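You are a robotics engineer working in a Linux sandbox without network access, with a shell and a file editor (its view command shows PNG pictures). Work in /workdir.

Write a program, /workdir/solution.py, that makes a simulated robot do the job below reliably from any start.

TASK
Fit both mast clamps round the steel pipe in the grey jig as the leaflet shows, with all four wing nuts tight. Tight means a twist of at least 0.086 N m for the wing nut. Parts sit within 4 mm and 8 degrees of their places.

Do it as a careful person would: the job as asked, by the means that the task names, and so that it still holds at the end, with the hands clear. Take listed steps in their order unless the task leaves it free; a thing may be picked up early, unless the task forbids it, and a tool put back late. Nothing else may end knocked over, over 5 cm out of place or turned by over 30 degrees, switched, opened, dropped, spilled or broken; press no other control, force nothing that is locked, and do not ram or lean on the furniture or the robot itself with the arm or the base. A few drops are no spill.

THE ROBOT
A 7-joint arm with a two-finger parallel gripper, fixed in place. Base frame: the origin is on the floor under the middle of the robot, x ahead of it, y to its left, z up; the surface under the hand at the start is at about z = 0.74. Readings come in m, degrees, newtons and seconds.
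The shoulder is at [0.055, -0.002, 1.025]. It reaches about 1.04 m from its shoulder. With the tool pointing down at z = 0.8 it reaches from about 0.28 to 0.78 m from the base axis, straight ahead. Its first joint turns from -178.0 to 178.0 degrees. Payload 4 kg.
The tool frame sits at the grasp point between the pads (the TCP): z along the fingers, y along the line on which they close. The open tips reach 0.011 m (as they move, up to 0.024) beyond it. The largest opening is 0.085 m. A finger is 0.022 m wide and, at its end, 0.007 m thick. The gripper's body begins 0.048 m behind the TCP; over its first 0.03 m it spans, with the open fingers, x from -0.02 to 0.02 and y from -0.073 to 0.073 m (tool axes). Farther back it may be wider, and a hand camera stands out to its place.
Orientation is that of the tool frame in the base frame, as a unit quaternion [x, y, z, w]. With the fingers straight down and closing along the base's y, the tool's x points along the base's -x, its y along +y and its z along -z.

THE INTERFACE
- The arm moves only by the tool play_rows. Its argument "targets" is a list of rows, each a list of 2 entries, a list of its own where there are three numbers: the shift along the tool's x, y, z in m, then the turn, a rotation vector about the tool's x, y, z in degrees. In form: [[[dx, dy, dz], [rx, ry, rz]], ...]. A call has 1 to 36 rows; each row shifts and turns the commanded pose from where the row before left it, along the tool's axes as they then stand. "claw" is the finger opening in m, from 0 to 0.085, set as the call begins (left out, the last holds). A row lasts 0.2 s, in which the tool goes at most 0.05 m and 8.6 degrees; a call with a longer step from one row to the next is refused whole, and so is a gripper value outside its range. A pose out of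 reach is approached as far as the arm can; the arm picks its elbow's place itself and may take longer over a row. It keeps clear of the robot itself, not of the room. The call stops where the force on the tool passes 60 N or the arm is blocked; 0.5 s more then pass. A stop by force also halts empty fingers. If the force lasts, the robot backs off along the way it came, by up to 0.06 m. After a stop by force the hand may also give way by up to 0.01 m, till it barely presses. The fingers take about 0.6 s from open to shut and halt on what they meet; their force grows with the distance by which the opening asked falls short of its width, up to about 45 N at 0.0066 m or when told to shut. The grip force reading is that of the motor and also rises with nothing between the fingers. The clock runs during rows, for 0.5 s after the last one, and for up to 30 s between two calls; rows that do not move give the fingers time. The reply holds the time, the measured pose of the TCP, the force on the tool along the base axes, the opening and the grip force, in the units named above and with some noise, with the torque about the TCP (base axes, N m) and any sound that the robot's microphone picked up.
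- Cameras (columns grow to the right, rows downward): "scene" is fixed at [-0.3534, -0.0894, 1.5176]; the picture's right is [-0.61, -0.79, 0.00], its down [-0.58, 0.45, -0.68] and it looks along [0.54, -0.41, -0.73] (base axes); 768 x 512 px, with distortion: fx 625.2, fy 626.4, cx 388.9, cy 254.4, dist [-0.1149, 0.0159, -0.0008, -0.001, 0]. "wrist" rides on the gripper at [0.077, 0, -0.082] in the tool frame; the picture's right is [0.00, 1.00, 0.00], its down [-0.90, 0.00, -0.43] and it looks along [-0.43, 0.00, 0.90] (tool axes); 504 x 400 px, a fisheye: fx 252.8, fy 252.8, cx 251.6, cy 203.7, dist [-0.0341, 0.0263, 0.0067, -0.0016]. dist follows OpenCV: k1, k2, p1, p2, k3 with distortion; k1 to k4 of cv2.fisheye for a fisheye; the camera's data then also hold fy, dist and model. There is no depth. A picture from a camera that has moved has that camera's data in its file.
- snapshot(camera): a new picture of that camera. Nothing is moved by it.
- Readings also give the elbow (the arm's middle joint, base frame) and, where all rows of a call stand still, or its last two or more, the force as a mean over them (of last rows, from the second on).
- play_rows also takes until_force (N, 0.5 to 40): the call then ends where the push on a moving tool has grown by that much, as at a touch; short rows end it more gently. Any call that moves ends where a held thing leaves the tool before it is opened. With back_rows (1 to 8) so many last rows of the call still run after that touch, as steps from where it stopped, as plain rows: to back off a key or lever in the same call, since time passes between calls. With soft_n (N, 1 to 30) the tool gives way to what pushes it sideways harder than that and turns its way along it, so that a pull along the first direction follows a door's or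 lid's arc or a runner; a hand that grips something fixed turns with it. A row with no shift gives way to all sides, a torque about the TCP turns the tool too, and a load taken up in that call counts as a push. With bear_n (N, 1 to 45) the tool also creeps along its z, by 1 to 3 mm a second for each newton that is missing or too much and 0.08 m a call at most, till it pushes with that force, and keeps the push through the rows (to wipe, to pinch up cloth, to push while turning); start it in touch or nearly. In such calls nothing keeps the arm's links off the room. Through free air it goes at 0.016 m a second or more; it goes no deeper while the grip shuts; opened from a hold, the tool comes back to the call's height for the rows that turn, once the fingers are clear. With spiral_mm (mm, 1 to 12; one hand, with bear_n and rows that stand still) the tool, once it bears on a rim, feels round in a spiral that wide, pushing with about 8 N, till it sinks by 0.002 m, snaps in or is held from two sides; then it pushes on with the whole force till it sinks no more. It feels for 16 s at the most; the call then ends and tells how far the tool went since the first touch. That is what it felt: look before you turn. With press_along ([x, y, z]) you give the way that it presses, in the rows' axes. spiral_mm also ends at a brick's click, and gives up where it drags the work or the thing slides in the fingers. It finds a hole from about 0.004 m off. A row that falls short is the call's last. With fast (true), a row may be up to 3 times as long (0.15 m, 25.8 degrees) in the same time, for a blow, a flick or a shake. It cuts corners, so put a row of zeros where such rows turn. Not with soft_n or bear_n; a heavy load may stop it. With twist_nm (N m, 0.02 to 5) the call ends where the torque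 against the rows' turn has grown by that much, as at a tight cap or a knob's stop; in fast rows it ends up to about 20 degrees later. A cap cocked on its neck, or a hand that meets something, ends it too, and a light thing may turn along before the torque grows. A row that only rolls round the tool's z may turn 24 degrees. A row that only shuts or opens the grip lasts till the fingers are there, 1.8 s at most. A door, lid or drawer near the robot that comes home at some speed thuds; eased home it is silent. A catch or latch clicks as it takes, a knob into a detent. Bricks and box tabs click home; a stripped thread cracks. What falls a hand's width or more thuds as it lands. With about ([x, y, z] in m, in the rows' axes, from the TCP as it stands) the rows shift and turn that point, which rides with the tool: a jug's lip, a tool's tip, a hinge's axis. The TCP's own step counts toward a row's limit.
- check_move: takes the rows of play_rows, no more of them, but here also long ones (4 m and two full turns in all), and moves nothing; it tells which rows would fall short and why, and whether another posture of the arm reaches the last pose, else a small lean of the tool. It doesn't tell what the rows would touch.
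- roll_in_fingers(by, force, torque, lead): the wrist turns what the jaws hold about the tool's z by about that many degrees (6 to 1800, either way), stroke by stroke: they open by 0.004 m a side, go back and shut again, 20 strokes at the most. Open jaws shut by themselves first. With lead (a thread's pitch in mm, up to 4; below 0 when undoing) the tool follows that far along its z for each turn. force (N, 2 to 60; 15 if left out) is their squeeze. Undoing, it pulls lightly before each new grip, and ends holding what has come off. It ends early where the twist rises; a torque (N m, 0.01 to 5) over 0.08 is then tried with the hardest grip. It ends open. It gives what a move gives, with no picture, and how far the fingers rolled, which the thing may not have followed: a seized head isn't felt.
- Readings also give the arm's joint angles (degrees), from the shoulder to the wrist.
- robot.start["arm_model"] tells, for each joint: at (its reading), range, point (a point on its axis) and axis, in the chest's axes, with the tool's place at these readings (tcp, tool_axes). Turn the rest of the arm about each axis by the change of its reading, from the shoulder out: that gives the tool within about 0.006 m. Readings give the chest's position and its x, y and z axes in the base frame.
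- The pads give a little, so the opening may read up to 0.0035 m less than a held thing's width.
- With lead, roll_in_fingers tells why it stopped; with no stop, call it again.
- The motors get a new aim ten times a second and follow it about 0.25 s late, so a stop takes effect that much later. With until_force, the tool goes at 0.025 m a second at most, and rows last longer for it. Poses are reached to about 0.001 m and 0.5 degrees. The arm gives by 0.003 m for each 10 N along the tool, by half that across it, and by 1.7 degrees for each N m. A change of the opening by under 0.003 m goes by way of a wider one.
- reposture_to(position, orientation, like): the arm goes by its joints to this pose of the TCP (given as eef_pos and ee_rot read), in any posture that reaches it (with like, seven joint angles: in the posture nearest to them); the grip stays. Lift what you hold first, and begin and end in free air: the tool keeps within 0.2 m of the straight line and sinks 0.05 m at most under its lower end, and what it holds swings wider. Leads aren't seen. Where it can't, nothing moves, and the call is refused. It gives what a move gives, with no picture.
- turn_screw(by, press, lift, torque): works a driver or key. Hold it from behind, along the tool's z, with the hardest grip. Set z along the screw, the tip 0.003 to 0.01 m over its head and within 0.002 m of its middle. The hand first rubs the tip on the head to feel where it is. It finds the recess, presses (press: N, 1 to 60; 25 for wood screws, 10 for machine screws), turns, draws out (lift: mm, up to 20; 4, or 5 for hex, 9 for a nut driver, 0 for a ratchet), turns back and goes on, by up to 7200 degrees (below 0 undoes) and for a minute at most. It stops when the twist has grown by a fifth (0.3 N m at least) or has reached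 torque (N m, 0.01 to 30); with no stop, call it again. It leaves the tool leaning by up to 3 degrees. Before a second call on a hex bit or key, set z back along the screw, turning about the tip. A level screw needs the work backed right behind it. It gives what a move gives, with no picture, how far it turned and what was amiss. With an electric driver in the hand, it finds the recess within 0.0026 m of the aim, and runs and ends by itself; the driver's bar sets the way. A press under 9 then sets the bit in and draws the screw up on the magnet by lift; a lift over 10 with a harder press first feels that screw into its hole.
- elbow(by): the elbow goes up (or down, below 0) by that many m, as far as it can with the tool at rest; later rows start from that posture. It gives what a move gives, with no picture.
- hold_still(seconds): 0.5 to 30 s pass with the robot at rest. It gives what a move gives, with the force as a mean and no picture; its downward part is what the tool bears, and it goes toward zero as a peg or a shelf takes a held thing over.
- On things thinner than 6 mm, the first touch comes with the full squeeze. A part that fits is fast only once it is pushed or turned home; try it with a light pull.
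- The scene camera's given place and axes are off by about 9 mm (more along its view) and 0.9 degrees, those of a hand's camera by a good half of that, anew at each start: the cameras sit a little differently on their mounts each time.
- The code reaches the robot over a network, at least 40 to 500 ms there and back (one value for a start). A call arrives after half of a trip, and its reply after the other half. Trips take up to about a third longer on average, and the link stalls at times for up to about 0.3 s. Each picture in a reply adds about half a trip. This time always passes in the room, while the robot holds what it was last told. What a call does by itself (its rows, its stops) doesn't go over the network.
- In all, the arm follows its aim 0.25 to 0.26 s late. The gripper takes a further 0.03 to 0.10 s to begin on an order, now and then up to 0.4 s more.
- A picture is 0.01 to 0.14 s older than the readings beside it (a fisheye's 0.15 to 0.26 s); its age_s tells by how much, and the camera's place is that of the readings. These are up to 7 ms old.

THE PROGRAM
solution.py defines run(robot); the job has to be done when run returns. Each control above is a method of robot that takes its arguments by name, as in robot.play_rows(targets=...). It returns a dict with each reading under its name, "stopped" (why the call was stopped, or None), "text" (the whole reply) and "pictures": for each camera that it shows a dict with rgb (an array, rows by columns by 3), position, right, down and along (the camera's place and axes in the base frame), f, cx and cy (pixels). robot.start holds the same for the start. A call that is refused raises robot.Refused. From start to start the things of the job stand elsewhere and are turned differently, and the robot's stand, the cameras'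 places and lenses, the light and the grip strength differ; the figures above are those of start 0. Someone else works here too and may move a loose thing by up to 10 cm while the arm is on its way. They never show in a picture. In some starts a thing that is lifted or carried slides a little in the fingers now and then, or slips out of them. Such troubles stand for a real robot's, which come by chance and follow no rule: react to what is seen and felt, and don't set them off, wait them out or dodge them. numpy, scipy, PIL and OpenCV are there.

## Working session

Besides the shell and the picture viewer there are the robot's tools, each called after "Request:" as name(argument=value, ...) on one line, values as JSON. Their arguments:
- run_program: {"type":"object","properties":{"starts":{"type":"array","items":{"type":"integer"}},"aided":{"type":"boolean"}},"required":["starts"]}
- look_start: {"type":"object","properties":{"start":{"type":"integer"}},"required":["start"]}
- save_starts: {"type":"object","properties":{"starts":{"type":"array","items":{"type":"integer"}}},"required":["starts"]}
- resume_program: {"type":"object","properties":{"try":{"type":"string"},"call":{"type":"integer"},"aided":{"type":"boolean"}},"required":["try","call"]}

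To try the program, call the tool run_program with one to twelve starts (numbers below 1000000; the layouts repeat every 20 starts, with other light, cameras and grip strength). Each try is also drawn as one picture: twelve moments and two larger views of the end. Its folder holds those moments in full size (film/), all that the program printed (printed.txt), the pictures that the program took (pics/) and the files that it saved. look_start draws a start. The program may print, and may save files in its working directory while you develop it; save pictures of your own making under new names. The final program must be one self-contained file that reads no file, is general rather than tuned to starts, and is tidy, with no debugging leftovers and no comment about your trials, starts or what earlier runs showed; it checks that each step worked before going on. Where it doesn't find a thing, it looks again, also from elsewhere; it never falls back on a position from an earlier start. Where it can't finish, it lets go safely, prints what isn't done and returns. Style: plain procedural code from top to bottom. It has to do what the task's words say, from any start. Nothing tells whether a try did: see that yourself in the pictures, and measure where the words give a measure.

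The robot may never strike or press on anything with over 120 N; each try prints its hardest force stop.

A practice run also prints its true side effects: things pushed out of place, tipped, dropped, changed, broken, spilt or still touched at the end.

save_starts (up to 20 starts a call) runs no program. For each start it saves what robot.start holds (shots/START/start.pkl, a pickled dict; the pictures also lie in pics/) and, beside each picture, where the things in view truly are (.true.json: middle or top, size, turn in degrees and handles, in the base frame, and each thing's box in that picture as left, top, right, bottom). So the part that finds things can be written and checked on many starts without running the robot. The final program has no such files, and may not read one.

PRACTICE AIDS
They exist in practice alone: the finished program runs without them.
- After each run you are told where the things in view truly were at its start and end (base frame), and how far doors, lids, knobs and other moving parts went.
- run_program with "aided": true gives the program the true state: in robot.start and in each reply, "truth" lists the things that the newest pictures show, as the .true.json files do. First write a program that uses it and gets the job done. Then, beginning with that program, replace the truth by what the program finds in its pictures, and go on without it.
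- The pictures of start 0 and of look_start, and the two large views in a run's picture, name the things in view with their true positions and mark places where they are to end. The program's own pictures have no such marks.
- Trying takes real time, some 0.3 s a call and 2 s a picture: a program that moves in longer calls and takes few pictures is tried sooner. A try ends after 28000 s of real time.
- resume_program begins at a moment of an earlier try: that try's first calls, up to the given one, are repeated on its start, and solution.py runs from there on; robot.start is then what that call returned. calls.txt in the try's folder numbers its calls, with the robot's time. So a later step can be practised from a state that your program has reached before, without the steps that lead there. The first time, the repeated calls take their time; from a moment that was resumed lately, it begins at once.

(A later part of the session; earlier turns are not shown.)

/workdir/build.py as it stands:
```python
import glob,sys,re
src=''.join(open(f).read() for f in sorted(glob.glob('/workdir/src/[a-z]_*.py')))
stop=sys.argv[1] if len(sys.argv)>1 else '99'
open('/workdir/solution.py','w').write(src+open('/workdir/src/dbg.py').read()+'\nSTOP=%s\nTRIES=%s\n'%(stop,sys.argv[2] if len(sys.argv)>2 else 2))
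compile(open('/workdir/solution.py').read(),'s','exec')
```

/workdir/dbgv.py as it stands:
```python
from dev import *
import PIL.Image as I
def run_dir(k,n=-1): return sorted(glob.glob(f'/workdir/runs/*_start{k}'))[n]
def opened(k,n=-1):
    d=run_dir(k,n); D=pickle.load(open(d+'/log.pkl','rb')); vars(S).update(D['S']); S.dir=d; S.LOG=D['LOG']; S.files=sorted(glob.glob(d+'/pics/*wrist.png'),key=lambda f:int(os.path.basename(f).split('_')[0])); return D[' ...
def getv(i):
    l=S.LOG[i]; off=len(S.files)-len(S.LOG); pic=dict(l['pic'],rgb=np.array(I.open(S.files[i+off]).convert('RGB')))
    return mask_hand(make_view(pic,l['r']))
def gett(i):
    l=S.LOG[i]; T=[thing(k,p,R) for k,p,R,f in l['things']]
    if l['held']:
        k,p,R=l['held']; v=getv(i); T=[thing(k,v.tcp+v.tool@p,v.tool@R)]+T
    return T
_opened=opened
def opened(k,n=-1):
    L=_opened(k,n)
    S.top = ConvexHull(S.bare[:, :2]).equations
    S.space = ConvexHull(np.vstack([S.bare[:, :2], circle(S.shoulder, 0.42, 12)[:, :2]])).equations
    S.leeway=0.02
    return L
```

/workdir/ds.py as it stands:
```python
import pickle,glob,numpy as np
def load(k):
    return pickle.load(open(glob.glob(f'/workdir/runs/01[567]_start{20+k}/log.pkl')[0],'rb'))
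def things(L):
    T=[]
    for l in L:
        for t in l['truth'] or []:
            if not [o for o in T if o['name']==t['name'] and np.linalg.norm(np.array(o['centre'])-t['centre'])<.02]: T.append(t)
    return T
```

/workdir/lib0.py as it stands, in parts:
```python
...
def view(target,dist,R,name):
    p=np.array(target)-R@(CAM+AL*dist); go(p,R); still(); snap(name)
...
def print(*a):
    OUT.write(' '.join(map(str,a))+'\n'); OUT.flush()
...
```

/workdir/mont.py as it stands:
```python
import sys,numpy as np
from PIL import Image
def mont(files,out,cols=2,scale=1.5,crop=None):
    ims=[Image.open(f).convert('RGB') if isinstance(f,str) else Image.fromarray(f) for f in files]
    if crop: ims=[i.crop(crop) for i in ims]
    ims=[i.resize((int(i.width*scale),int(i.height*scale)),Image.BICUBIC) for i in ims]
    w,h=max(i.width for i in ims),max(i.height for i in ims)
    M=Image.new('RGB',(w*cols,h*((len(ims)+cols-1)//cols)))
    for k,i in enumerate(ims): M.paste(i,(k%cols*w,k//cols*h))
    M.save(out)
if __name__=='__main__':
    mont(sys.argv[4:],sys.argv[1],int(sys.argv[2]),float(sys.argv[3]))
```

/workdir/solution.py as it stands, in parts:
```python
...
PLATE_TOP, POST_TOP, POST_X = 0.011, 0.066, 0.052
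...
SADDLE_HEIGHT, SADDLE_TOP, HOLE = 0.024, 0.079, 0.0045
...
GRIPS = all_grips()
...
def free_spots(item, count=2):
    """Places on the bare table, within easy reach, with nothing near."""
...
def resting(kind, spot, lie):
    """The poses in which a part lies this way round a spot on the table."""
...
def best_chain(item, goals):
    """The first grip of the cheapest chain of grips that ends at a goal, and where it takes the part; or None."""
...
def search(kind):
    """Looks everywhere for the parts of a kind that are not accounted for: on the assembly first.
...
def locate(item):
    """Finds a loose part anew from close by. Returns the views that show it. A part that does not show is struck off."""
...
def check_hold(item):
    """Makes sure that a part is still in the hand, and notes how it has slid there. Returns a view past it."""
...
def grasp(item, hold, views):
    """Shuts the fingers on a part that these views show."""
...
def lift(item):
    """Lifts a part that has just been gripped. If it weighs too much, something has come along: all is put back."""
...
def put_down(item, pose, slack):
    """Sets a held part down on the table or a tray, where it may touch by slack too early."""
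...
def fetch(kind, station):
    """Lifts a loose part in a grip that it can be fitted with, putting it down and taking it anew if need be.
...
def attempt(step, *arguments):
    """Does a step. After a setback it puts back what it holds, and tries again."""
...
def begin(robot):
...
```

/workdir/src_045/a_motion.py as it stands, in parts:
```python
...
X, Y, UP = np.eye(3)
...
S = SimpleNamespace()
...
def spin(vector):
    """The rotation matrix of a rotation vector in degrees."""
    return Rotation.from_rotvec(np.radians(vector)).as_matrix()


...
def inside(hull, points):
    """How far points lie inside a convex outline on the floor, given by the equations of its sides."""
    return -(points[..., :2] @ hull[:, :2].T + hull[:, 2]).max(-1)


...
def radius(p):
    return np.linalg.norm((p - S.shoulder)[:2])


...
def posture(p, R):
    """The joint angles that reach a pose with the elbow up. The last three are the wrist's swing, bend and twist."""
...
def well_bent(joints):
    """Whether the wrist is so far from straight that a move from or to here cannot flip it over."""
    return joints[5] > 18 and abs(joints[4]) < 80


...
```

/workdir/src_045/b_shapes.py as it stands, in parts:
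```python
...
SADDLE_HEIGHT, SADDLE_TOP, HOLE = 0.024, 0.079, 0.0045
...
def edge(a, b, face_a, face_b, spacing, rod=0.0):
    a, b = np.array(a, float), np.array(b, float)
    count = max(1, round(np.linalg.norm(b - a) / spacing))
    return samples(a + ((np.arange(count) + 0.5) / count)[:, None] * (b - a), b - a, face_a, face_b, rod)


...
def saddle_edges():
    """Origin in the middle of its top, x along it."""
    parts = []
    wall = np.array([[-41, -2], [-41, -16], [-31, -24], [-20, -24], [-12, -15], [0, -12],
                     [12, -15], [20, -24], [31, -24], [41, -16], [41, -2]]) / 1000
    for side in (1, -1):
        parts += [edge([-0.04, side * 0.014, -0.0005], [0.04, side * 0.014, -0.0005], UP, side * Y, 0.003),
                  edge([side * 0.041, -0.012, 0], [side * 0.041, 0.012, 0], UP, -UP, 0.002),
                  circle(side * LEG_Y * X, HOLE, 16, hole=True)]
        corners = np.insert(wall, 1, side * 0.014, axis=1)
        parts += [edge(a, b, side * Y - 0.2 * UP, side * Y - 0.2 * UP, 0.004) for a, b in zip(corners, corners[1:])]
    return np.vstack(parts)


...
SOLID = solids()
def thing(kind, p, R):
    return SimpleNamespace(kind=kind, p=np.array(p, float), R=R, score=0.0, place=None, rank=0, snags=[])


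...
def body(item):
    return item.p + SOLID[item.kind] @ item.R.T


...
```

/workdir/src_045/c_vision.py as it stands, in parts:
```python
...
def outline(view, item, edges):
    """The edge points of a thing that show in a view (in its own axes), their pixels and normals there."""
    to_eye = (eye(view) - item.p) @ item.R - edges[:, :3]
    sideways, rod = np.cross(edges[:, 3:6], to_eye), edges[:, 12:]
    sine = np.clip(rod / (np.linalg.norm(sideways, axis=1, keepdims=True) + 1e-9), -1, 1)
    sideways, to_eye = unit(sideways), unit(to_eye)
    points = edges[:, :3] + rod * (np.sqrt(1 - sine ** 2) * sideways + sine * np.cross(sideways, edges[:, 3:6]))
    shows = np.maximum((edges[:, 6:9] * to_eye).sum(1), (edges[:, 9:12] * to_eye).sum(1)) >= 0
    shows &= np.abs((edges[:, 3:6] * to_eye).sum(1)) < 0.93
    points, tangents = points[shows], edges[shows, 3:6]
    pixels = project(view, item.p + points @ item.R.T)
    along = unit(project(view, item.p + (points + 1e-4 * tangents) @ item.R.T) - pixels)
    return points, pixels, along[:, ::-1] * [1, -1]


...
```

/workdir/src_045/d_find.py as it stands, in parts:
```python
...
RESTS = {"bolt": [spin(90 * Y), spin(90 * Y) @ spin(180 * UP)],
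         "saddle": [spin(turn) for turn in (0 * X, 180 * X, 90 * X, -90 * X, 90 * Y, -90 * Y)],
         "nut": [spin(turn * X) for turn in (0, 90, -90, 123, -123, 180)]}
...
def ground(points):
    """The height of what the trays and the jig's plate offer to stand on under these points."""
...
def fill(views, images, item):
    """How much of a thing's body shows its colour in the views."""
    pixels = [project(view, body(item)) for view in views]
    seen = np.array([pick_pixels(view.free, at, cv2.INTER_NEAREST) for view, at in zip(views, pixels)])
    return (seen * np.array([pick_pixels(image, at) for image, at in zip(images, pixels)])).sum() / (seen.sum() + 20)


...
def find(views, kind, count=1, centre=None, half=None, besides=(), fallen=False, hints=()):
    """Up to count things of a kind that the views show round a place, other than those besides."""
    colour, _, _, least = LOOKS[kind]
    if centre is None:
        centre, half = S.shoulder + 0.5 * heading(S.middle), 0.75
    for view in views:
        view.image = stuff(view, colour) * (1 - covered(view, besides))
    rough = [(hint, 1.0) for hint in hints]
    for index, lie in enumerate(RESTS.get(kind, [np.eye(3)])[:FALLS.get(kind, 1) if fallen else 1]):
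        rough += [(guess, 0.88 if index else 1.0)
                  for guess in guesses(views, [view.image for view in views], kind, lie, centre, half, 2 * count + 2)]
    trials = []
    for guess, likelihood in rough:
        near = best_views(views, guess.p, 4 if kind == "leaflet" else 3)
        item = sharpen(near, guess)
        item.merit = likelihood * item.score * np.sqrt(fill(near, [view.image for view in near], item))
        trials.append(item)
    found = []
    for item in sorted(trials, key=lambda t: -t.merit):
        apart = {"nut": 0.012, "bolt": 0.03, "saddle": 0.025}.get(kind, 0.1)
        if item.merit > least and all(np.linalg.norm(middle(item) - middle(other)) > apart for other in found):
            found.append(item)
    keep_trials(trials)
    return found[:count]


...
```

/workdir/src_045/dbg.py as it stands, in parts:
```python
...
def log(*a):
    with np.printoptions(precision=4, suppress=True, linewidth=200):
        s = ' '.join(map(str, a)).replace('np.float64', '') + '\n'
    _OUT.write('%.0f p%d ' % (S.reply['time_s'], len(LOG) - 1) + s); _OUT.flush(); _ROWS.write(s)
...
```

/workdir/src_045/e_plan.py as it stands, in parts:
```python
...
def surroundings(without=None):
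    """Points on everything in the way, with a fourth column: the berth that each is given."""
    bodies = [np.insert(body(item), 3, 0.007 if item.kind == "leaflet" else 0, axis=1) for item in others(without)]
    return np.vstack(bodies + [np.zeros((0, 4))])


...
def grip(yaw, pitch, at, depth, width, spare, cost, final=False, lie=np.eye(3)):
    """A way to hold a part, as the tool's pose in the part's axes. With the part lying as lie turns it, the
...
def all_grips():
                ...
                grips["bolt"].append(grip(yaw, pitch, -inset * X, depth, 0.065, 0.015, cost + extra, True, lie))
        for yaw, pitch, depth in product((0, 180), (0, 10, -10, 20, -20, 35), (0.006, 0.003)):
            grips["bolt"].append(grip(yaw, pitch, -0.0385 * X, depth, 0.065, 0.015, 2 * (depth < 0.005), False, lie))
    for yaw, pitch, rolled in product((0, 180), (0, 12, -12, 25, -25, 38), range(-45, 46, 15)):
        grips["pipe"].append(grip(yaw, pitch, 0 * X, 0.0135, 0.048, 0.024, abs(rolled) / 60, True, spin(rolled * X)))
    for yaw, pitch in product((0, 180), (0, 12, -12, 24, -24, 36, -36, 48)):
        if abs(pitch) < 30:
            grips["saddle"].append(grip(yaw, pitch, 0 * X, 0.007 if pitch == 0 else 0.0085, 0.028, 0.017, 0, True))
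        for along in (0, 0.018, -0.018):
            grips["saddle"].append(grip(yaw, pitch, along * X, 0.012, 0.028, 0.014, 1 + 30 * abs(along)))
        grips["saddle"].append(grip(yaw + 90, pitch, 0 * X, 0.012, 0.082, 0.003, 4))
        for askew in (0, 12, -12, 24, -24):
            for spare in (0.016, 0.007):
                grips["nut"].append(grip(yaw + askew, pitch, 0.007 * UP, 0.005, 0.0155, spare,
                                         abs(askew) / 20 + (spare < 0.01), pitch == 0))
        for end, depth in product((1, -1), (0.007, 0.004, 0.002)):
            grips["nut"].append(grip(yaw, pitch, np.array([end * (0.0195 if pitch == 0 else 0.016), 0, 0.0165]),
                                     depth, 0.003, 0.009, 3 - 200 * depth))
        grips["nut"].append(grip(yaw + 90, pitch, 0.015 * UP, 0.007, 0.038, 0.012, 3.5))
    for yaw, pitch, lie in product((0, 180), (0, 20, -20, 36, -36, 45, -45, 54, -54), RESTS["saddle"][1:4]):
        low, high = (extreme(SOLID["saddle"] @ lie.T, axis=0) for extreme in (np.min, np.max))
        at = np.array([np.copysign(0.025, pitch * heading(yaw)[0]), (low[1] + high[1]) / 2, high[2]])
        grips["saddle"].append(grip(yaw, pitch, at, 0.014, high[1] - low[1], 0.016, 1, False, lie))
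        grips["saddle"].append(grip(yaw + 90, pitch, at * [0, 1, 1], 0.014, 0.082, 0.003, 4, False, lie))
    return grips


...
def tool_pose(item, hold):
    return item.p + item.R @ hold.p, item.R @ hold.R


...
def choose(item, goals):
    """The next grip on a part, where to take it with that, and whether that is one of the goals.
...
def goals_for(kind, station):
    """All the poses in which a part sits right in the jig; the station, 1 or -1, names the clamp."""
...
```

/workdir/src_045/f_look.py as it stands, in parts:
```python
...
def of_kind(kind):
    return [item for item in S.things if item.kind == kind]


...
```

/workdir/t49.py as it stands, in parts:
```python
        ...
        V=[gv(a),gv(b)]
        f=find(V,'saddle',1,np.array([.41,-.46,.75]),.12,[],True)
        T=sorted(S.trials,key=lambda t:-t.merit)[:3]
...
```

```bash
cd /workdir; cat ed.py; PYTHONPATH=. python - <<'E'
import re
def sub(f,a,b):
    s=open(f).read(); assert s.count(a)==1,(f,a,s.count(a)); open(f,'w').write(s.replace(a,b))
f='src/e_plan.py'
s=open(f).read()
a=s.index('    for yaw, pitch, lie in product((0, 180), (0, 20, -20, 36'); b=s.index('    return grips\n')
s=s[:a]+'''    for yaw, pitch, side in product((0, 180), (0, 20, -20, 36, -36, 45, -45, 54, -54), (1, -1)):
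        on_back, on_side = spin(180 * X), spin(side * 90 * X)
        hump, corner = np.array([side * 0.022, 0, SADDLE_HEIGHT]), np.array([0, side * 0.005, 0.014])
        grips["saddle"].append(grip(yaw, pitch, hump, 0.018, 0.028, 0.016, 1, False, on_back))
        grips["saddle"].append(grip(yaw + 90, pitch, corner, 0.018, 0.082, 0.003, 2.5, False, on_side))
'''+s[b:]
open(f,'w').write(s)
sub(f,'''        for along in (0, 0.018, -0.018):
            grips["saddle"].append(grip(yaw, pitch, along * X, 0.012, 0.028, 0.014, 1 + 30 * abs(along)))''',
'''        for along, depth in ((0, 0.012), (0.02, 0.016), (-0.02, 0.016)):
            grips["saddle"].append(grip(yaw, pitch, along * X, depth, 0.028, 0.014, 1 + 30 * abs(along)))''')
sub('src/b_shapes.py','edge(a, b, side * Y - 0.2 * UP, side * Y - 0.2 * UP, 0.004)','edge(a, b, side * Y - 0.2 * UP, 0.2 * side * Y - UP, 0.004)')
sub('src/c_vision.py','''    shows &= np.abs((edges[:, 3:6] * to_eye).sum(1)) < 0.93
''','''    shows &= np.abs((edges[:, 3:6] * to_eye).sum(1)) < 0.93
    if item.kind == "saddle":  # from its open side, its walls hide what is between them unless the look is steep
        shows &= (abs(points[:, 1]) > 0.013) | (to_eye[:, 2] > 0) | (abs(to_eye[:, 1]) < -0.55 * to_eye[:, 2])
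''')
sub('src/d_find.py','''        item.merit = likelihood * item.score * np.sqrt(fill(near, [view.image for view in near], item))
''','''        item.merit = likelihood * item.score * np.sqrt(fill(near, [view.image for view in near], item))
        if fallen:  # a wrong lie often fits best where it is sunk into the table
            item.merit *= np.interp(S.table - body(item)[:, 2].min(), (0.004, 0.012), (1, 0.7))
''')
E
python t51.py | tail -32; sed -i 's/np.array(\[.41,-.46,.75\]),.12/np.array([.42,-.5,.75]),.17/' t49.py; python t49.py
```

```text
def sub(path, *pairs):
    s=open(path).read()
    for a,b in pairs:
        assert a in s, (path,a)
        s=s.replace(a,b)
    open(path,'w').write(s)
def between(path,a,b,new):
    s=open(path).read(); i=s.index(a); j=s.index(b,i) if b else len(s)
    open(path,'w').write(s[:i]+new+s[j:])
28 z [ 0.41  0.   -0.91] at [ 19.   0. -12.] w 28.0 area 240 cost 2.4
28 z [ 0.41  0.   -0.91] at [-21.   0. -12.] w 28.0 area 242 cost 2.4
82 z [ 0.    0.41 -0.91] at [ 0. -1. -8.] w 82.0 area 144 cost 4.8
28 z [ 0.59  0.   -0.81] at [ 5.  0. -6.] w 28.0 area 120 cost 2.2
28 z [ 0.59  0.   -0.81] at [ 24.   0. -10.] w 28.0 area 222 cost 2.8
28 z [ 0.59  0.   -0.81] at [-16.   0. -10.] w 28.0 area 222 cost 2.8
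82 z [ 0.    0.59 -0.81] at [ 0.  5. -6.] w 82.0 area 55 cost 5.2
28 z [ 0.74  0.   -0.67] at [ 9.  0. -4.] w 28.0 area 114 cost 2.6
28 z [ 0.74  0.   -0.67] at [29.  0. -8.] w 28.0 area 216 cost 3.2
28 z [ 0.74  0.   -0.67] at [-11.   0.  -8.] w 28.0 area 216 cost 3.2
82 z [ 0.    0.74 -0.67] at [ 0.  9. -4.] w 82.0 area 52 cost 5.6
28 z [0. 0. 1.] at [22.  0. -6.] w 28.0 area 322 cost 1.0
82 z [ 0.  1. -0.] at [ 0.  4. -5.] w 82.0 area 180 cost 2.5
28 z [0. 0. 1.] at [22.  0. -6.] w 28.0 area 326 cost 1.0
82 z [ 0.  1. -0.] at [ 0.  4. -5.] w 82.0 area 173 cost 2.5
28 z [0.34 0.   0.94] at [ 21.   0. -10.] w 28.0 area 243 cost 1.7
82 z [ 0.    0.94 -0.34] at [ 0.  0. -4.] w 82.0 area 112 cost 3.2
28 z [0.34 0.   0.94] at [-23.   0. -10.] w 28.0 area 287 cost 1.7
82 z [0.   0.94 0.34] at [ 0.  0. -6.] w 82.0 area 135 cost 3.2
28 z [0.59 0.   0.81] at [ 25.   0. -12.] w 28.0 area 224 cost 2.2
82 z [ 0.    0.81 -0.59] at [ 0. -2. -8.] w 82.0 area 149 cost 3.7
28 z [0.59 0.   0.81] at [-19.   0. -12.] w 28.0 area 244 cost 2.2
82 z [0.   0.81 0.59] at [ 0. -2. -2.] w 82.0 area 121 cost 3.7
28 z [0.71 0.   0.71] at [ 30.   0. -14.] w 28.0 area 228 cost 2.5
82 z [ 0.    0.71 -0.71] at [  0.  -4. -13.] w 82.0 area 152 cost 4.0
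28 z [0.71 0.   0.71] at [-14.   0. -14.] w 28.0 area 228 cost 2.5
82 z [0.   0.71 0.71] at [ 0. -4.  3.] w 82.0 area 157 cost 4.0
28 z [0.81 0.   0.59] at [ 34.   0. -15.] w 28.0 area 244 cost 2.8
82 z [ 0.    0.59 -0.81] at [  0.  -5. -17.] w 82.0 area 121 cost 4.3
28 z [0.81 0.   0.59] at [-10.   0. -15.] w 28.0 area 232 cost 2.8
82 z [0.   0.59 0.81] at [ 0. -5.  7.] w 82.0 area 161 cost 4.3
146
[ 593.93 -127.76  739.98] 0.8104307852619664
394 [([0.0, -1.0, 0.1], 754, 0.77, 0.64), ([-0.0, 1.0, 0.1], 754, 0.77, 0.64), ([0.0, 0.1, 1.0], 767, 0.38, 0.29)] pre 0.71
433 [([0.0, -0.0, -1.0], 741, 0.81, 0.6), ([-0.1, -0.0, 1.0], 752, 0.73, 0.42), ([-0.1, 1.0, -0.1], 740, 0.64, 0.34)] 
441 [([0.0, 0.0, -1.0], 740, 0.8, 0.61), ([-0.0, -1.0, 0.0], 753, 0.52, 0.4), ([0.1, -0.1, 1.0], 756, 0.55, 0.33)] pre 0.79
468 [([-0.0, 0.0, -1.0], 740, 0.8, 0.62), ([-0.0, 0.0, -1.0], 740, 0.8, 0.62), ([-0.0, -0.0, 1.0], 759, 0.53, 0.44)] pre 0.82
494 [([0.0, 0.0, -1.0], 740, 0.84, 0.65), ([-0.0, -0.1, 1.0], 759, 0.58, 0.46), ([-0.0, -1.0, -0.1], 748, 0.56, 0.4)] pre 0.66
528 [([-0.2, 0.2, 1.0], 771, 0.37, 0.19), ([-0.2, 0.1, 1.0], 764, 0.31, 0.13), ([-0.2, 0.2, 1.0], 764, 0.3, 0.12)] 
563 [([0.0, 1.0, 0.0], 754, 0.81, 0.64), ([0.0, 0.0, 1.0], 768, 0.38, 0.28), ([0.0, -0.0, -1.0], 744, 0.32, 0.2)] pre 0.82
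587 [([-0.0, 1.0, 0.0], 761, 0.34, 0.18), ([0.0, -1.0, -0.0], 763, 0.23, 0.12), ([0.1, 0.0, 1.0], 762, 0.2, 0.12)] 
624 [([-0.0, -0.0, -1.0], 741, 0.75, 0.6), ([0.1, 1.0, -0.1], 754, 0.58, 0.46), ([0.1, 0.1, 1.0], 762, 0.59, 0.42)] 
630 [([-0.0, -0.0, -1.0], 742, 0.81, 0.59), ([0.0, 1.0, -0.1], 757, 0.53, 0.41), ([0.2, -1.0, 0.0], 753, 0.55, 0.35)] pre 0.67
658 [([-0.0, -0.0, -1.0], 741, 0.81, 0.59), ([0.0, 1.0, -0.1], 757, 0.54, 0.41), ([0.2, -1.0, 0.0], 757, 0.54, 0.4)] pre 0.75
684 [([-0.0, -0.0, -1.0], 741, 0.8, 0.58), ([0.0, 1.0, -0.0], 757, 0.59, 0.44), ([-0.2, 0.1, 1.0], 753, 0.65, 0.4)] pre 0.81
710 [([0.0, 0.0, -1.0], 741, 0.82, 0.61), ([0.0, -0.1, 1.0], 754, 0.64, 0.4), ([0.2, -1.0, -0.1], 745, 0.62, 0.33)] pre 0.79
730 [([-0.0, -0.0, -1.0], 741, 0.82, 0.62), ([0.1, 1.0, 0.0], 759, 0.59, 0.41), ([0.0, 0.0, 1.0], 754, 0.61, 0.38)] pre 0.79
749 [([-0.0, -0.0, -1.0], 741, 0.82, 0.61), ([0.1, 1.0, -0.0], 753, 0.58, 0.43), ([0.1, 0.1, 1.0], 755, 0.61, 0.38)] pre 0.76
```

```bash
cd /workdir; cat > t52.py <<'E'
import dev,sys,re,time
from dbgv import *
rng=np.random.default_rng(int(sys.argv[1]))
def nm(R): 
    z=R[2]; return 'up' if z[2]>.7 else 'back' if z[2]<-.7 else 'side' if abs(z[1])>.7 else 'end'
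for k in map(int,sys.argv[1:]):
    L=opened(k,-2 if k==63 else -1); I_=[i for i,l in enumerate(L) if sum(bool(t[3]) for t in l['things'])==4]
    if not I_: continue
    i=I_[0]
    S.things=[thing(*x[:3]) for x in L[i]['things']]
    for t,x in zip(S.things,L[i]['things']): t.place=x[3]
    S.jig=of_kind('jig')[0]; S.held=None
    sad=[t for t in of_kind('saddle') if not t.place][0]
    for n in (1,1,2,3):
        lie=RESTS['saddle'][n]
        while 1:
            at=S.jig.p+rng.uniform(-.2,.2,3); sad.R=spin(rng.uniform(0,360)*UP)@lie; sad.p=np.r_[at[:2],ground(at[None])[0]-(SOLID['saddle']@lie.T)[:,2].min()]
            pts=surroundings(sad); pts=pts[pts[:,2]>ground(at[None])[0]+.001]
            if inside(S.top,at)>0 and KDTree(pts[:,:2]).query(body(sad)[:,:2])[0].min()>.003 and np.ptp(ground(body(sad)))==0: break
        t=time.time(); s=nm(sad.R)+' r%.2f'%radius(sad.p)
        for _ in range(7):
            h,pose,fin=choose(sad,goals_for('saddle',-1))
            if h is None: s+=' NONE'; break
            a,b=tool_pose(sad,h),tool_pose(pose,h)
            s+=' -[%.0f%s %s%s z%.0f]-> %s'%(h.width*1e3,'' if h.shut else 'p','wb'[well_bent(posture(*a))==1],'wb'[well_bent(posture(*b))==1],(b[0][2]-S.table)*1e3,'JIG' if fin else nm(pose.R)) if 0 else ' -[%.0f%s %d%d z%.0f]-> %s'%(h.width*1e3,'' if h.shut else 'p',well_bent(posture(*a)),well_bent(posture(*b)),(b[0][2]-S.table)*1e3,'JIG' if fin else nm(pose.R))
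            if fin: break
            sad.p,sad.R=pose.p,pose.R
        print(k,s,round(time.time()-t),flush=True)
E
python t52.py 60 62 64 66 68 > o1.txt 2>&1 & python t52.py 61 63 65 67 69 > o2.txt 2>&1; wait; cat o1.txt o2.txt
```

```text
60 back r0.70 -[28 11 z30]-> back -[28 01 z74]-> end -[28 10 z38]-> up -[28 11 z96]-> JIG 9
60 back r0.42 -[28 11 z74]-> end -[28 10 z38]-> up -[28 11 z96]-> JIG 6
60 side r0.63 -[82 10 z23]-> up -[28 11 z96]-> JIG 3
60 side r0.52 -[82 01 z26]-> side -[82 10 z23]-> up -[28 11 z96]-> JIG 6
62 back r0.72 -[28 11 z72]-> end -[28 10 z36]-> up -[28 11 z96]-> JIG 6
62 back r0.41 -[28 11 z74]-> end -[28 10 z38]-> up -[28 11 z96]-> JIG 6
62 side r0.49 -[82 10 z23]-> up -[28 11 z96]-> JIG 3
62 side r0.50 -[82 11 z22]-> side -[82 10 z23]-> up -[28 11 z96]-> JIG 6
64 back r0.67 -[28 11 z30]-> end -[28 10 z38]-> up -[28 11 z96]-> JIG 6
64 back r0.46 -[28 01 z74]-> end -[28 10 z38]-> up -[28 11 z96]-> JIG 7
64 side r0.71 -[82 10 z23]-> up -[28 11 z96]-> JIG 3
64 side r0.74 -[82 11 z25]-> side -[82 10 z23]-> up -[28 11 z96]-> JIG 7
66 back r0.60 -[28 11 z72]-> end -[28 10 z36]-> up -[28 11 z96]-> JIG 6
66 back r0.42 -[28 11 z72]-> end -[28 10 z36]-> up -[28 11 z96]-> JIG 6
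66 side r0.67 -[82 11 z22]-> side -[82 10 z23]-> up -[28 11 z96]-> JIG 6
66 side r0.61 -[82 10 z23]-> up -[28 11 z96]-> JIG 3
68 back r0.50 -[28 11 z74]-> end -[28 10 z38]-> up -[28 11 z96]-> JIG 6
68 back r0.51 -[28 11 z74]-> end -[28 10 z38]-> up -[28 11 z96]-> JIG 6
68 side r0.49 -[82 11 z26]-> side -[82 11 z23]-> up -[28 11 z96]-> JIG 6
68 side r0.43 -[82 11 z23]-> up -[28 11 z96]-> JIG 3
61 back r0.50 -[28 01 z74]-> end -[28 10 z38]-> up -[28 11 z96]-> JIG 5
61 back r0.45 -[28 11 z74]-> end -[28 10 z38]-> up -[28 11 z96]-> JIG 5
61 side r0.49 -[82 11 z22]-> side -[82 10 z23]-> up -[28 11 z96]-> JIG 5
61 side r0.49 -[82 10 z23]-> up -[28 11 z96]-> JIG 3
63 back r0.38 -[28 11 z30]-> end -[28 10 z36]-> up -[28 11 z96]-> JIG 6
63 back r0.51 -[28 11 z74]-> end -[28 10 z38]-> up -[28 11 z96]-> JIG 6
63 side r0.51 -[82 11 z25]-> side -[82 10 z23]-> up -[28 11 z96]-> JIG 7
63 side r0.50 -[82 11 z22]-> side -[82 10 z23]-> up -[28 11 z96]-> JIG 7
65 back r0.62 -[28 11 z74]-> end -[28 10 z38]-> up -[28 11 z96]-> JIG 6
65 back r0.57 -[28 01 z74]-> end -[28 10 z38]-> up -[28 11 z96]-> JIG 6
65 side r0.64 -[82 11 z25]-> side -[82 10 z23]-> up -[28 11 z96]-> JIG 6
65 side r0.67 -[82 11 z22]-> side -[82 10 z23]-> up -[28 11 z96]-> JIG 6
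67 back r0.66 -[28 11 z30]-> back -[28 01 z74]-> end -[28 10 z36]-> up -[28 11 z96]-> JIG 9
67 back r0.50 NONE 1
67 side r0.51 -[82 10 z23]-> up -[28 11 z96]-> JIG 3
67 side r0.63 -[82 11 z22]-> side -[82 10 z23]-> up -[28 11 z96]-> JIG 6
69 back r0.68 -[28 11 z32]-> back -[28 01 z70]-> end -[28 00 z38]-> up -[28 11 z96]-> JIG 8
69 back r0.44 -[28 11 z30]-> back -[28 01 z74]-> end -[28 10 z38]-> up -[28 11 z96]-> JIG 9
69 side r0.47 -[82 10 z23]-> up -[28 11 z96]-> JIG 3
69 side r0.45 -[82 11 z22]-> side -[82 10 z23]-> up -[28 11 z96]-> JIG 6
```

```bash
cd /workdir; cat > src/test_flip.py <<'E'


def goals_for(kind, station):
    return [thing(kind, S.jig.p + S.jig.R @ [station * POST_X, 0, SADDLE_TOP], S.jig.R @ spin(yaw * UP)) for yaw in (90, -90)]
def nm(R):
    z = R[2]; return 'up' if z[2] > .7 else 'back' if z[2] < -.7 else 'side' if abs(z[1]) > .7 else 'end'
_gripped = gripped
def gripped(hold):
    ok = _gripped(hold)
    if not ok: log('NOT GRIPPED', hold.width, S.reply['opening'])
    return ok
def stage(n):
    for _ in range(5):
        if len(of_kind('saddle')) < 2: search('saddle')
        item = min(of_kind('saddle'), key=lambda t: t.rank + radius(t.p))
        views = locate(item)
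        if nm(item.R) == nm(RESTS['saddle'][n]):
            item.rank = -5
            return log('STAGED', nm(item.R))
        goals = resting('saddle', free_spots(item)[0], RESTS['saddle'][n])
        finals = [h.final for h in GRIPS['saddle']]
        for h in GRIPS['saddle']: h.final = True
        _st = globals()['stages']
        globals()['stages'] = lambda it: [q for lie in RESTS['saddle'] for q in resting('saddle', free_spots(it)[0], lie)]
        c = best_chain(item, goals)
        globals()['stages'] = _st
        for h, f in zip(GRIPS['saddle'], finals): h.final = f
        log('STAGE', nm(item.R), c and (c[0].width, nm(c[1].R)))
        if not c: return
        grasp(item, c[0], views); lift(item); check_hold(item); put_down(item, c[1], 0.008); item.rank = -5
def take_back():
    item = fetch('saddle', 1)[0]
    log('RECOVERED')
    put_down(item, item, 0.02); item.rank = -5
def _run(robot):
    begin(robot)
    attempt(survey)
    for n in (1, 2):
        if S.reply['time_s'] < 520:
            attempt(stage, n)
            attempt(take_back)
    attempt(withdraw)
E
python build.py 99 4; cat src/test_flip.py >> solution.py; python -c "compile(open('solution.py').read(),'s','exec')"
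```

```text
(no output)
```

Request:
run_program(starts=[138,123,130,120,125,128,134,135,136,131], aided=true)

```text
start 138: the program ran to its end; ended at 483 s after 342 calls; force stops 0; side effects: saddle on the floor; picture: runs/046_start138/film.png
truly, at the start (base frame, m): grey clamp jig middle [0.593, -0.128, 0.773], turned -90.0 degrees; short steel pipe middle [0.642, 0.185, 0.77], turned -79.0 degrees; u-bolt middle [0.533, 0.217, 0.758], turned -169.0 degrees; pipe saddle middle [0.403, -0.372, 0.752], turned 31.0 degrees; u-bolt middle [0.553, 0.115, 0.758], turned -169.0 degrees; pipe saddle middle [0.623, -0.456, 0.756], turned 88.0 degrees; wing nut middle [0.522, 0.013, 0.75], turned 30.0 degrees; wing nut middle [0.76, -0.327, 0.75], turned 4.0 degrees; wing nut middle [0.47, -0.266, 0.75], turned 45.0 degrees; wing nut middle [0.482, -0.382, 0.75], turned 16.0 degrees; mast clamps leaflet middle [0.825, -0.06, 0.873], turned -89.0 degrees; red saddle tray middle [0.608, -0.38, 0.746], turned -90.0 degrees; red pipe tray middle [0.588, 0.175, 0.749], turned -79.0 degrees
truly, at the end (base frame, m): grey clamp jig middle [0.593, -0.128, 0.773], turned -90.0 degrees; short steel pipe middle [0.642, 0.185, 0.77], turned -79.0 degrees; u-bolt middle [0.533, 0.217, 0.758], turned -169.0 degrees; pipe saddle middle [-0.046, -0.351, 0.014], turned 88.0 degrees; u-bolt middle [0.553, 0.115, 0.758], turned -169.0 degrees; pipe saddle middle [0.42, -0.466, 0.752], turned 128.0 degrees; wing nut middle [0.522, 0.013, 0.75], turned 30.0 degrees; wing nut middle [0.76, -0.327, 0.75], turned 4.0 degrees; wing nut middle [0.47, -0.266, 0.75], turned 45.0 degrees; wing nut middle [0.482, -0.382, 0.75], turned 16.0 degrees; red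 saddle tray middle [0.608, -0.38, 0.746], turned -90.0 degrees
Setback: a move was stopped: stopped in row 10: the held thing left the tool; the commanded pose is now the measured one
Setback: a move was stopped: stopped in row 19: the held thing left the tool; the commanded pose is now the measured one
Setback: the saddle is not where it was
Setback: the saddle has moved

start 123: the program ran to its end; ended at 556 s after 338 calls; force stops 0; side effects: none; picture: runs/046_start123/film.png
truly, at the start (base frame, m): grey clamp jig middle [0.54, 0.133, 0.773], turned -178.0 degrees; short steel pipe middle [0.693, 0.335, 0.77], turned -92.0 degrees; u-bolt middle [0.594, 0.389, 0.758], turned 178.0 degrees; pipe saddle middle [0.592, -0.389, 0.752], turned 91.0 degrees; u-bolt middle [0.591, 0.285, 0.758], turned 178.0 degrees; pipe saddle middle [0.673, -0.257, 0.756], turned -100.0 degrees; wing nut middle [0.622, -0.029, 0.75], turned -84.0 degrees; wing nut middle [0.81, -0.211, 0.75], turned 95.0 degrees; wing nut middle [0.5, -0.048, 0.75], turned -72.0 degrees; wing nut middle [0.727, 0.009, 0.75], turned -144.0 degrees; red saddle tray middle [0.644, -0.206, 0.746], turned -100.0 degrees
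truly, at the end (base frame, m): grey clamp jig middle [0.54, 0.133, 0.773], turned -178.0 degrees; short steel pipe middle [0.693, 0.335, 0.77], turned -92.0 degrees; u-bolt middle [0.594, 0.389, 0.758], turned 178.0 degrees; pipe saddle middle [0.469, -0.371, 0.752], turned -42.0 degrees; u-bolt middle [0.591, 0.285, 0.758], turned 178.0 degrees; pipe saddle middle [0.673, -0.257, 0.756], turned -100.0 degrees; wing nut middle [0.622, -0.029, 0.75], turned -84.0 degrees; wing nut middle [0.81, -0.211, 0.75], turned 95.0 degrees; wing nut middle [0.5, -0.048, 0.75], turned -72.0 degrees; wing nut middle [0.727, 0.009, 0.75], turned -144.0 degrees; red saddle tray middle [0.644, -0.206, 0.746], turned -100.0 degrees

start 130: the program ran to its end; ended at 527 s after 278 calls; force stops 0; side effects: none; picture: runs/046_start130/film.png
truly, at the start (base frame, m): grey clamp jig middle [0.591, -0.089, 0.773], turned 0.0 degrees; short steel pipe middle [0.672, 0.115, 0.77], turned -86.0 degrees; u-bolt middle [0.567, 0.16, 0.758], turned -176.0 degrees; pipe saddle middle [0.469, -0.253, 0.752], turned 42.0 degrees; u-bolt middle [0.575, 0.056, 0.758], turned -176.0 degrees; pipe saddle middle [0.677, -0.299, 0.752], turned -81.0 degrees; wing nut middle [0.576, -0.281, 0.75], turned -17.0 degrees; wing nut middle [0.426, -0.519, 0.75], turned 174.0 degrees; wing nut middle [0.466, -0.467, 0.75], turned 109.0 degrees; wing nut middle [0.572, -0.575, 0.75], turned 137.0 degrees; red saddle tray middle [0.627, -0.434, 0.746], turned -90.0 degrees
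truly, at the end (base frame, m): grey clamp jig middle [0.591, -0.089, 0.773], turned 0.0 degrees; short steel pipe middle [0.672, 0.115, 0.77], turned -86.0 degrees; u-bolt middle [0.567, 0.16, 0.758], turned -176.0 degrees; pipe saddle middle [0.434, -0.359, 0.752], turned -44.0 degrees; u-bolt middle [0.575, 0.056, 0.758], turned -176.0 degrees; pipe saddle middle [0.677, -0.299, 0.752], turned -81.0 degrees; wing nut middle [0.576, -0.281, 0.75], turned -17.0 degrees; wing nut middle [0.426, -0.519, 0.75], turned 174.0 degrees; wing nut middle [0.466, -0.467, 0.75], turned 109.0 degrees; wing nut middle [0.572, -0.575, 0.75], turned 137.0 degrees; red saddle tray middle [0.627, -0.434, 0.746], turned -90.0 degrees

start 120: the program ran to its end; ended at 145 s after 80 calls; force stops 0; side effects: none; picture: runs/046_start120/film.png
truly, at the start (base frame, m): grey clamp jig middle [0.159, -0.514, 0.773], turned 143.0 degrees; short steel pipe middle [0.449, -0.653, 0.77], turned -170.0 degrees; u-bolt middle [0.483, -0.545, 0.758], turned 100.0 degrees; pipe saddle middle [-0.113, -0.641, 0.756], turned -34.0 degrees; u-bolt middle [0.38, -0.563, 0.758], turned 100.0 degrees; pipe saddle middle [-0.045, -0.403, 0.752], turned 54.0 degrees; wing nut middle [0.004, -0.477, 0.75], turned 99.0 degrees; wing nut middle [-0.094, -0.47, 0.75], turned 13.0 degrees; wing nut middle [0.008, -0.708, 0.75], turned -143.0 degrees; wing nut middle [-0.188, -0.626, 0.754], turned -93.0 degrees; red saddle tray middle [-0.13, -0.608, 0.746], turned 180.0 degrees; blue shorts middle [-0.359, -0.732, 0.772]
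truly, at the end (base frame, m): grey clamp jig middle [0.159, -0.514, 0.773], turned 143.0 degrees; short steel pipe middle [0.449, -0.653, 0.77], turned -170.0 degrees; u-bolt middle [0.483, -0.545, 0.758], turned 100.0 degrees; pipe saddle middle [-0.113, -0.641, 0.756], turned -34.0 degrees; u-bolt middle [0.38, -0.563, 0.758], turned 100.0 degrees; pipe saddle middle [-0.289, -0.432, 0.781], turned 6.0 degrees; wing nut middle [0.004, -0.477, 0.75], turned 99.0 degrees; wing nut middle [-0.094, -0.47, 0.75], turned 13.0 degrees; wing nut middle [0.008, -0.708, 0.75], turned -143.0 degrees; wing nut middle [-0.188, -0.626, 0.754], turned -93.0 degrees; red saddle tray middle [-0.13, -0.608, 0.746], turned 180.0 degrees; blue shorts middle [-0.359, -0.732, 0.772]
ur, pixels[:, None] + steps[:, None] * normals[:, None], cv2.INTER_CUBIC)
  File "solution.py", line 549, in pick_pixels
    return cv2.remap(image, grid, None, mode).reshape(pixels.shape[:-1] + image.shape[2:])
           ~~~~~~~~~^^^^^^^^^^^^^^^^^^^^^^^^^
cv2.error: OpenCV(4.12.0) /io/opencv/modules/imgproc/src/imgwarp.cpp:1703: error: (-215:Assertion failed) !_map1.empty() in function 'remap'

start 125: the program ran to its end; ended at 574 s after 338 calls; force stops 0; side effects: none; picture: runs/046_start125/film.png
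truly, at the start (base frame, m): grey clamp jig middle [0.749, 0.036, 0.773], turned -70.0 degrees; short steel pipe middle [0.804, 0.296, 0.77], turned -86.0 degrees; u-bolt middle [0.7, 0.34, 0.758], turned -176.0 degrees; pipe saddle middle [0.84, -0.237, 0.756], turned 33.0 degrees; u-bolt middle [0.708, 0.237, 0.758], turned -176.0 degrees; pipe saddle middle [0.856, -0.378, 0.754], turned 100.0 degrees; wing nut middle [0.612, -0.316, 0.75], turned 134.0 degrees; wing nut middle [0.683, -0.162, 0.75], turned 21.0 degrees; wing nut middle [0.601, -0.263, 0.75], turned -165.0 degrees; wing nut middle [0.646, -0.395, 0.75], turned 76.0 degrees
truly, at the end (base frame, m): grey clamp jig middle [0.749, 0.036, 0.773], turned -70.0 degrees; short steel pipe middle [0.804, 0.296, 0.77], turned -86.0 degrees; u-bolt middle [0.7, 0.34, 0.758], turned -176.0 degrees; pipe saddle middle [0.611, -0.011, 0.752], turned -91.0 degrees; u-bolt middle [0.708, 0.237, 0.758], turned -176.0 degrees; pipe saddle middle [0.856, -0.378, 0.754], turned 100.0 degrees; wing nut middle [0.612, -0.316, 0.75], turned 134.0 degrees; wing nut middle [0.683, -0.162, 0.75], turned 21.0 degrees; wing nut middle [0.601, -0.263, 0.75], turned -165.0 degrees; wing nut middle [0.646, -0.395, 0.75], turned 76.0 degrees; red saddle tray middle [0.758, -0.28, 0.746], turned -90.0 degrees
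Setback: a move was stopped: stopped in row 9: the held thing left the tool; the commanded pose is now the measured one
Setback: a move was stopped: stopped in row 1: the held thing left the tool; the commanded pose is now the measured one

start 128: the program ran to its end; ended at 479 s after 267 calls; force stops 0; side effects: none; picture: runs/046_start128/film.png
truly, at the start (base frame, m): grey clamp jig middle [0.562, 0.025, 0.773], turned 81.0 degrees; short steel pipe middle [0.705, 0.271, 0.77], turned -89.0 degrees; u-bolt middle [0.603, 0.322, 0.758], turned -179.0 degrees; pipe saddle middle [0.553, -0.359, 0.754], turned -84.0 degrees; u-bolt middle [0.604, 0.218, 0.758], turned -179.0 degrees; pipe saddle middle [0.52, -0.202, 0.752], turned -28.0 degrees; wing nut middle [0.562, -0.45, 0.75], turned -77.0 degrees; wing nut middle [0.731, -0.289, 0.754], turned -178.0 degrees; wing nut middle [0.779, -0.358, 0.75], turned -74.0 degrees; wing nut middle [0.704, -0.116, 0.75], turned -63.0 degrees; red pipe tray middle [0.65, 0.271, 0.749], turned -89.0 degrees
truly, at the end (base frame, m): grey clamp jig middle [0.562, 0.025, 0.773], turned 81.0 degrees; short steel pipe middle [0.705, 0.271, 0.77], turned -89.0 degrees; u-bolt middle [0.603, 0.322, 0.758], turned -179.0 degrees; pipe saddle middle [0.553, -0.359, 0.754], turned -84.0 degrees; u-bolt middle [0.604, 0.218, 0.758], turned -179.0 degrees; pipe saddle middle [0.467, -0.267, 0.752], turned -123.0 degrees; wing nut middle [0.562, -0.45, 0.75], turned -77.0 degrees; wing nut middle [0.731, -0.289, 0.754], turned -178.0 degrees; wing nut middle [0.779, -0.358, 0.75], turned -74.0 degrees; wing nut middle [0.704, -0.116, 0.75], turned -63.0 degrees; red saddle tray middle [0.658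, -0.28, 0.746], turned -90.0 degrees

start 134: the program ran to its end; ended at 82 s after 53 calls; force stops 0; side effects: saddle is still touched; picture: runs/046_start134/film.png
truly, at the start (base frame, m): grey clamp jig middle [0.318, 0.356, 0.773], turned 131.0 degrees; short steel pipe middle [0.092, 0.527, 0.764], turned 151.0 degrees; u-bolt middle [0.126, 0.684, 0.758], turned -135.0 degrees; pipe saddle middle [0.423, 0.236, 0.754], turned 143.0 degrees; u-bolt middle [0.2, 0.61, 0.758], turned -135.0 degrees; pipe saddle middle [0.678, 0.309, 0.755], turned 131.0 degrees; wing nut middle [0.66, 0.211, 0.754], turned -115.0 degrees; wing nut middle [0.641, 0.098, 0.75], turned -141.0 degrees; wing nut middle [0.51, 0.369, 0.75], turned 82.0 degrees; wing nut middle [0.488, 0.206, 0.75], turned -14.0 degrees; red saddle tray middle [0.593, 0.267, 0.746], turned -45.0 degrees
truly, at the end (base frame, m): grey clamp jig middle [0.318, 0.356, 0.773], turned 131.0 degrees; short steel pipe middle [0.092, 0.527, 0.764], turned 151.0 degrees; u-bolt middle [0.126, 0.684, 0.758], turned -135.0 degrees; pipe saddle middle [0.423, 0.236, 0.789], turned 143.0 degrees; u-bolt middle [0.2, 0.61, 0.758], turned -135.0 degrees; pipe saddle middle [0.678, 0.309, 0.755], turned 131.0 degrees; wing nut middle [0.641, 0.098, 0.75], turned -141.0 degrees; wing nut middle [0.51, 0.369, 0.75], turned 82.0 degrees; wing nut middle [0.488, 0.206, 0.75], turned -14.0 degrees; red saddle tray middle [0.593, 0.267, 0.746], turned -45.0 degrees; mast clamps leaflet middle [0.58, 0.614, 0.873], turned -47.0 degrees; blue shorts middle [0.842, 0.193, 0.772]
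^^^^^^^^^^^^^^^^^^^^^^^^^^^^^^^^
  File "solution.py", line 571, in edge_match
    xx, xy, yy = np.moveaxis(pick_pixels(view.slopes[blur], pixels), -1, 0)
                             ~~~~~~~~~~~^^^^^^^^^^^^^^^^^^^^^^^^^^^
  File "solution.py", line 548, in pick_pixels
    grid = pixels.astype(np.float32).reshape(-1, pixels.shape[-2], 2)
ValueError: cannot reshape array of size 0 into shape (0,2)

start 135: the program ran to its end; ended at 114 s after 70 calls; force stops 0; side effects: none; picture: runs/046_start135/film.png
truly, at the start (base frame, m): grey clamp jig middle [0.655, 0.048, 0.773], turned -6.0 degrees; short steel pipe middle [0.798, 0.281, 0.77], turned -73.0 degrees; u-bolt middle [0.686, 0.302, 0.758], turned -163.0 degrees; pipe saddle middle [0.595, -0.252, 0.752], turned -44.0 degrees; u-bolt middle [0.716, 0.203, 0.758], turned -163.0 degrees; pipe saddle middle [0.621, -0.437, 0.752], turned 42.0 degrees; wing nut middle [0.862, -0.118, 0.75], turned 82.0 degrees; wing nut middle [0.729, -0.234, 0.754], turned 83.0 degrees; wing nut middle [0.638, -0.073, 0.75], turned 31.0 degrees; wing nut middle [0.577, -0.166, 0.75], turned -115.0 degrees
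truly, at the end (base frame, m): grey clamp jig middle [0.655, 0.048, 0.773], turned -6.0 degrees; short steel pipe middle [0.798, 0.281, 0.77], turned -73.0 degrees; u-bolt middle [0.686, 0.302, 0.758], turned -163.0 degrees; pipe saddle middle [0.565, -0.28, 0.781], turned -28.0 degrees; u-bolt middle [0.716, 0.203, 0.758], turned -163.0 degrees; pipe saddle middle [0.621, -0.437, 0.752], turned 42.0 degrees; wing nut middle [0.862, -0.118, 0.75], turned 82.0 degrees; wing nut middle [0.729, -0.234, 0.754], turned 83.0 degrees; wing nut middle [0.638, -0.073, 0.75], turned 31.0 degrees; wing nut middle [0.577, -0.166, 0.75], turned -115.0 degrees; red saddle tray middle [0.77, -0.293, 0.746], turned -93.0 degrees; blue shorts middle [0.882, -0.509, 0.772]
^^^^^^^^^^^^^^^^^^^^^^^^^^^^^^^^
  File "solution.py", line 571, in edge_match
    xx, xy, yy = np.moveaxis(pick_pixels(view.slopes[blur], pixels), -1, 0)
                             ~~~~~~~~~~~^^^^^^^^^^^^^^^^^^^^^^^^^^^
  File "solution.py", line 548, in pick_pixels
    grid = pixels.astype(np.float32).reshape(-1, pixels.shape[-2], 2)
ValueError: cannot reshape array of size 0 into shape (0,2)

start 136: the program ran to its end; ended at 682 s after 323 calls; force stops 0; side effects: none; picture: runs/046_start136/film.png
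truly, at the start (base frame, m): grey clamp jig middle [0.466, 0.215, 0.773], turned 113.0 degrees; short steel pipe middle [0.615, 0.463, 0.77], turned -93.0 degrees; u-bolt middle [0.516, 0.519, 0.758], turned 177.0 degrees; pipe saddle middle [0.585, -0.081, 0.756], turned 158.0 degrees; u-bolt middle [0.512, 0.415, 0.758], turned 177.0 degrees; pipe saddle middle [0.402, -0.162, 0.752], turned 27.0 degrees; wing nut middle [0.605, -0.171, 0.754], turned -142.0 degrees; wing nut middle [0.696, -0.029, 0.75], turned 57.0 degrees; wing nut middle [0.646, 0.119, 0.75], turned 82.0 degrees; wing nut middle [0.413, -0.004, 0.75], turned 146.0 degrees; red pipe tray middle [0.56, 0.465, 0.749], turned -93.0 degrees
truly, at the end (base frame, m): grey clamp jig middle [0.466, 0.215, 0.773], turned 113.0 degrees; short steel pipe middle [0.615, 0.463, 0.77], turned -93.0 degrees; u-bolt middle [0.516, 0.519, 0.758], turned 177.0 degrees; pipe saddle middle [0.585, -0.081, 0.756], turned 158.0 degrees; u-bolt middle [0.512, 0.415, 0.758], turned 177.0 degrees; pipe saddle middle [0.485, -0.349, 0.752], turned 141.0 degrees; wing nut middle [0.605, -0.171, 0.754], turned -142.0 degrees; wing nut middle [0.696, -0.029, 0.75], turned 57.0 degrees; wing nut middle [0.646, 0.119, 0.75], turned 82.0 degrees; wing nut middle [0.413, -0.004, 0.75], turned 146.0 degrees; red saddle tray middle [0.558, -0.08, 0.746], turned -90.0 degrees; blue shorts middle [0.681, -0.309, 0.771]

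start 131: the program ran to its end; ended at 516 s after 312 calls; force stops 0; side effects: none; picture: runs/046_start131/film.png
truly, at the start (base frame, m): grey clamp jig middle [0.523, 0.005, 0.773], turned -18.0 degrees; short steel pipe middle [0.705, 0.076, 0.764], turned 85.0 degrees; u-bolt middle [0.594, 0.355, 0.758], turned -177.0 degrees; pipe saddle middle [0.788, -0.354, 0.752], turned -2.0 degrees; u-bolt middle [0.599, 0.251, 0.758], turned -177.0 degrees; pipe saddle middle [0.701, -0.166, 0.754], turned 177.0 degrees; wing nut middle [0.56, -0.395, 0.75], turned 125.0 degrees; wing nut middle [0.573, -0.231, 0.754], turned -113.0 degrees; wing nut middle [0.664, -0.372, 0.754], turned 24.0 degrees; wing nut middle [0.491, -0.167, 0.75], turned 177.0 degrees; red saddle tray middle [0.658, -0.28, 0.746], turned -90.0 degrees
truly, at the end (base frame, m): grey clamp jig middle [0.523, 0.005, 0.773], turned -18.0 degrees; short steel pipe middle [0.705, 0.076, 0.764], turned 85.0 degrees; u-bolt middle [0.594, 0.355, 0.758], turned -177.0 degrees; pipe saddle middle [0.788, -0.354, 0.752], turned -2.0 degrees; u-bolt middle [0.599, 0.251, 0.758], turned -177.0 degrees; pipe saddle middle [0.47, -0.345, 0.752], turned 140.0 degrees; wing nut middle [0.56, -0.395, 0.75], turned 125.0 degrees; wing nut middle [0.573, -0.231, 0.754], turned -113.0 degrees; wing nut middle [0.664, -0.372, 0.754], turned 24.0 degrees; wing nut middle [0.491, -0.167, 0.75], turned 177.0 degrees; red saddle tray middle [0.658, -0.28, 0.746], turned -90.0 degrees
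```

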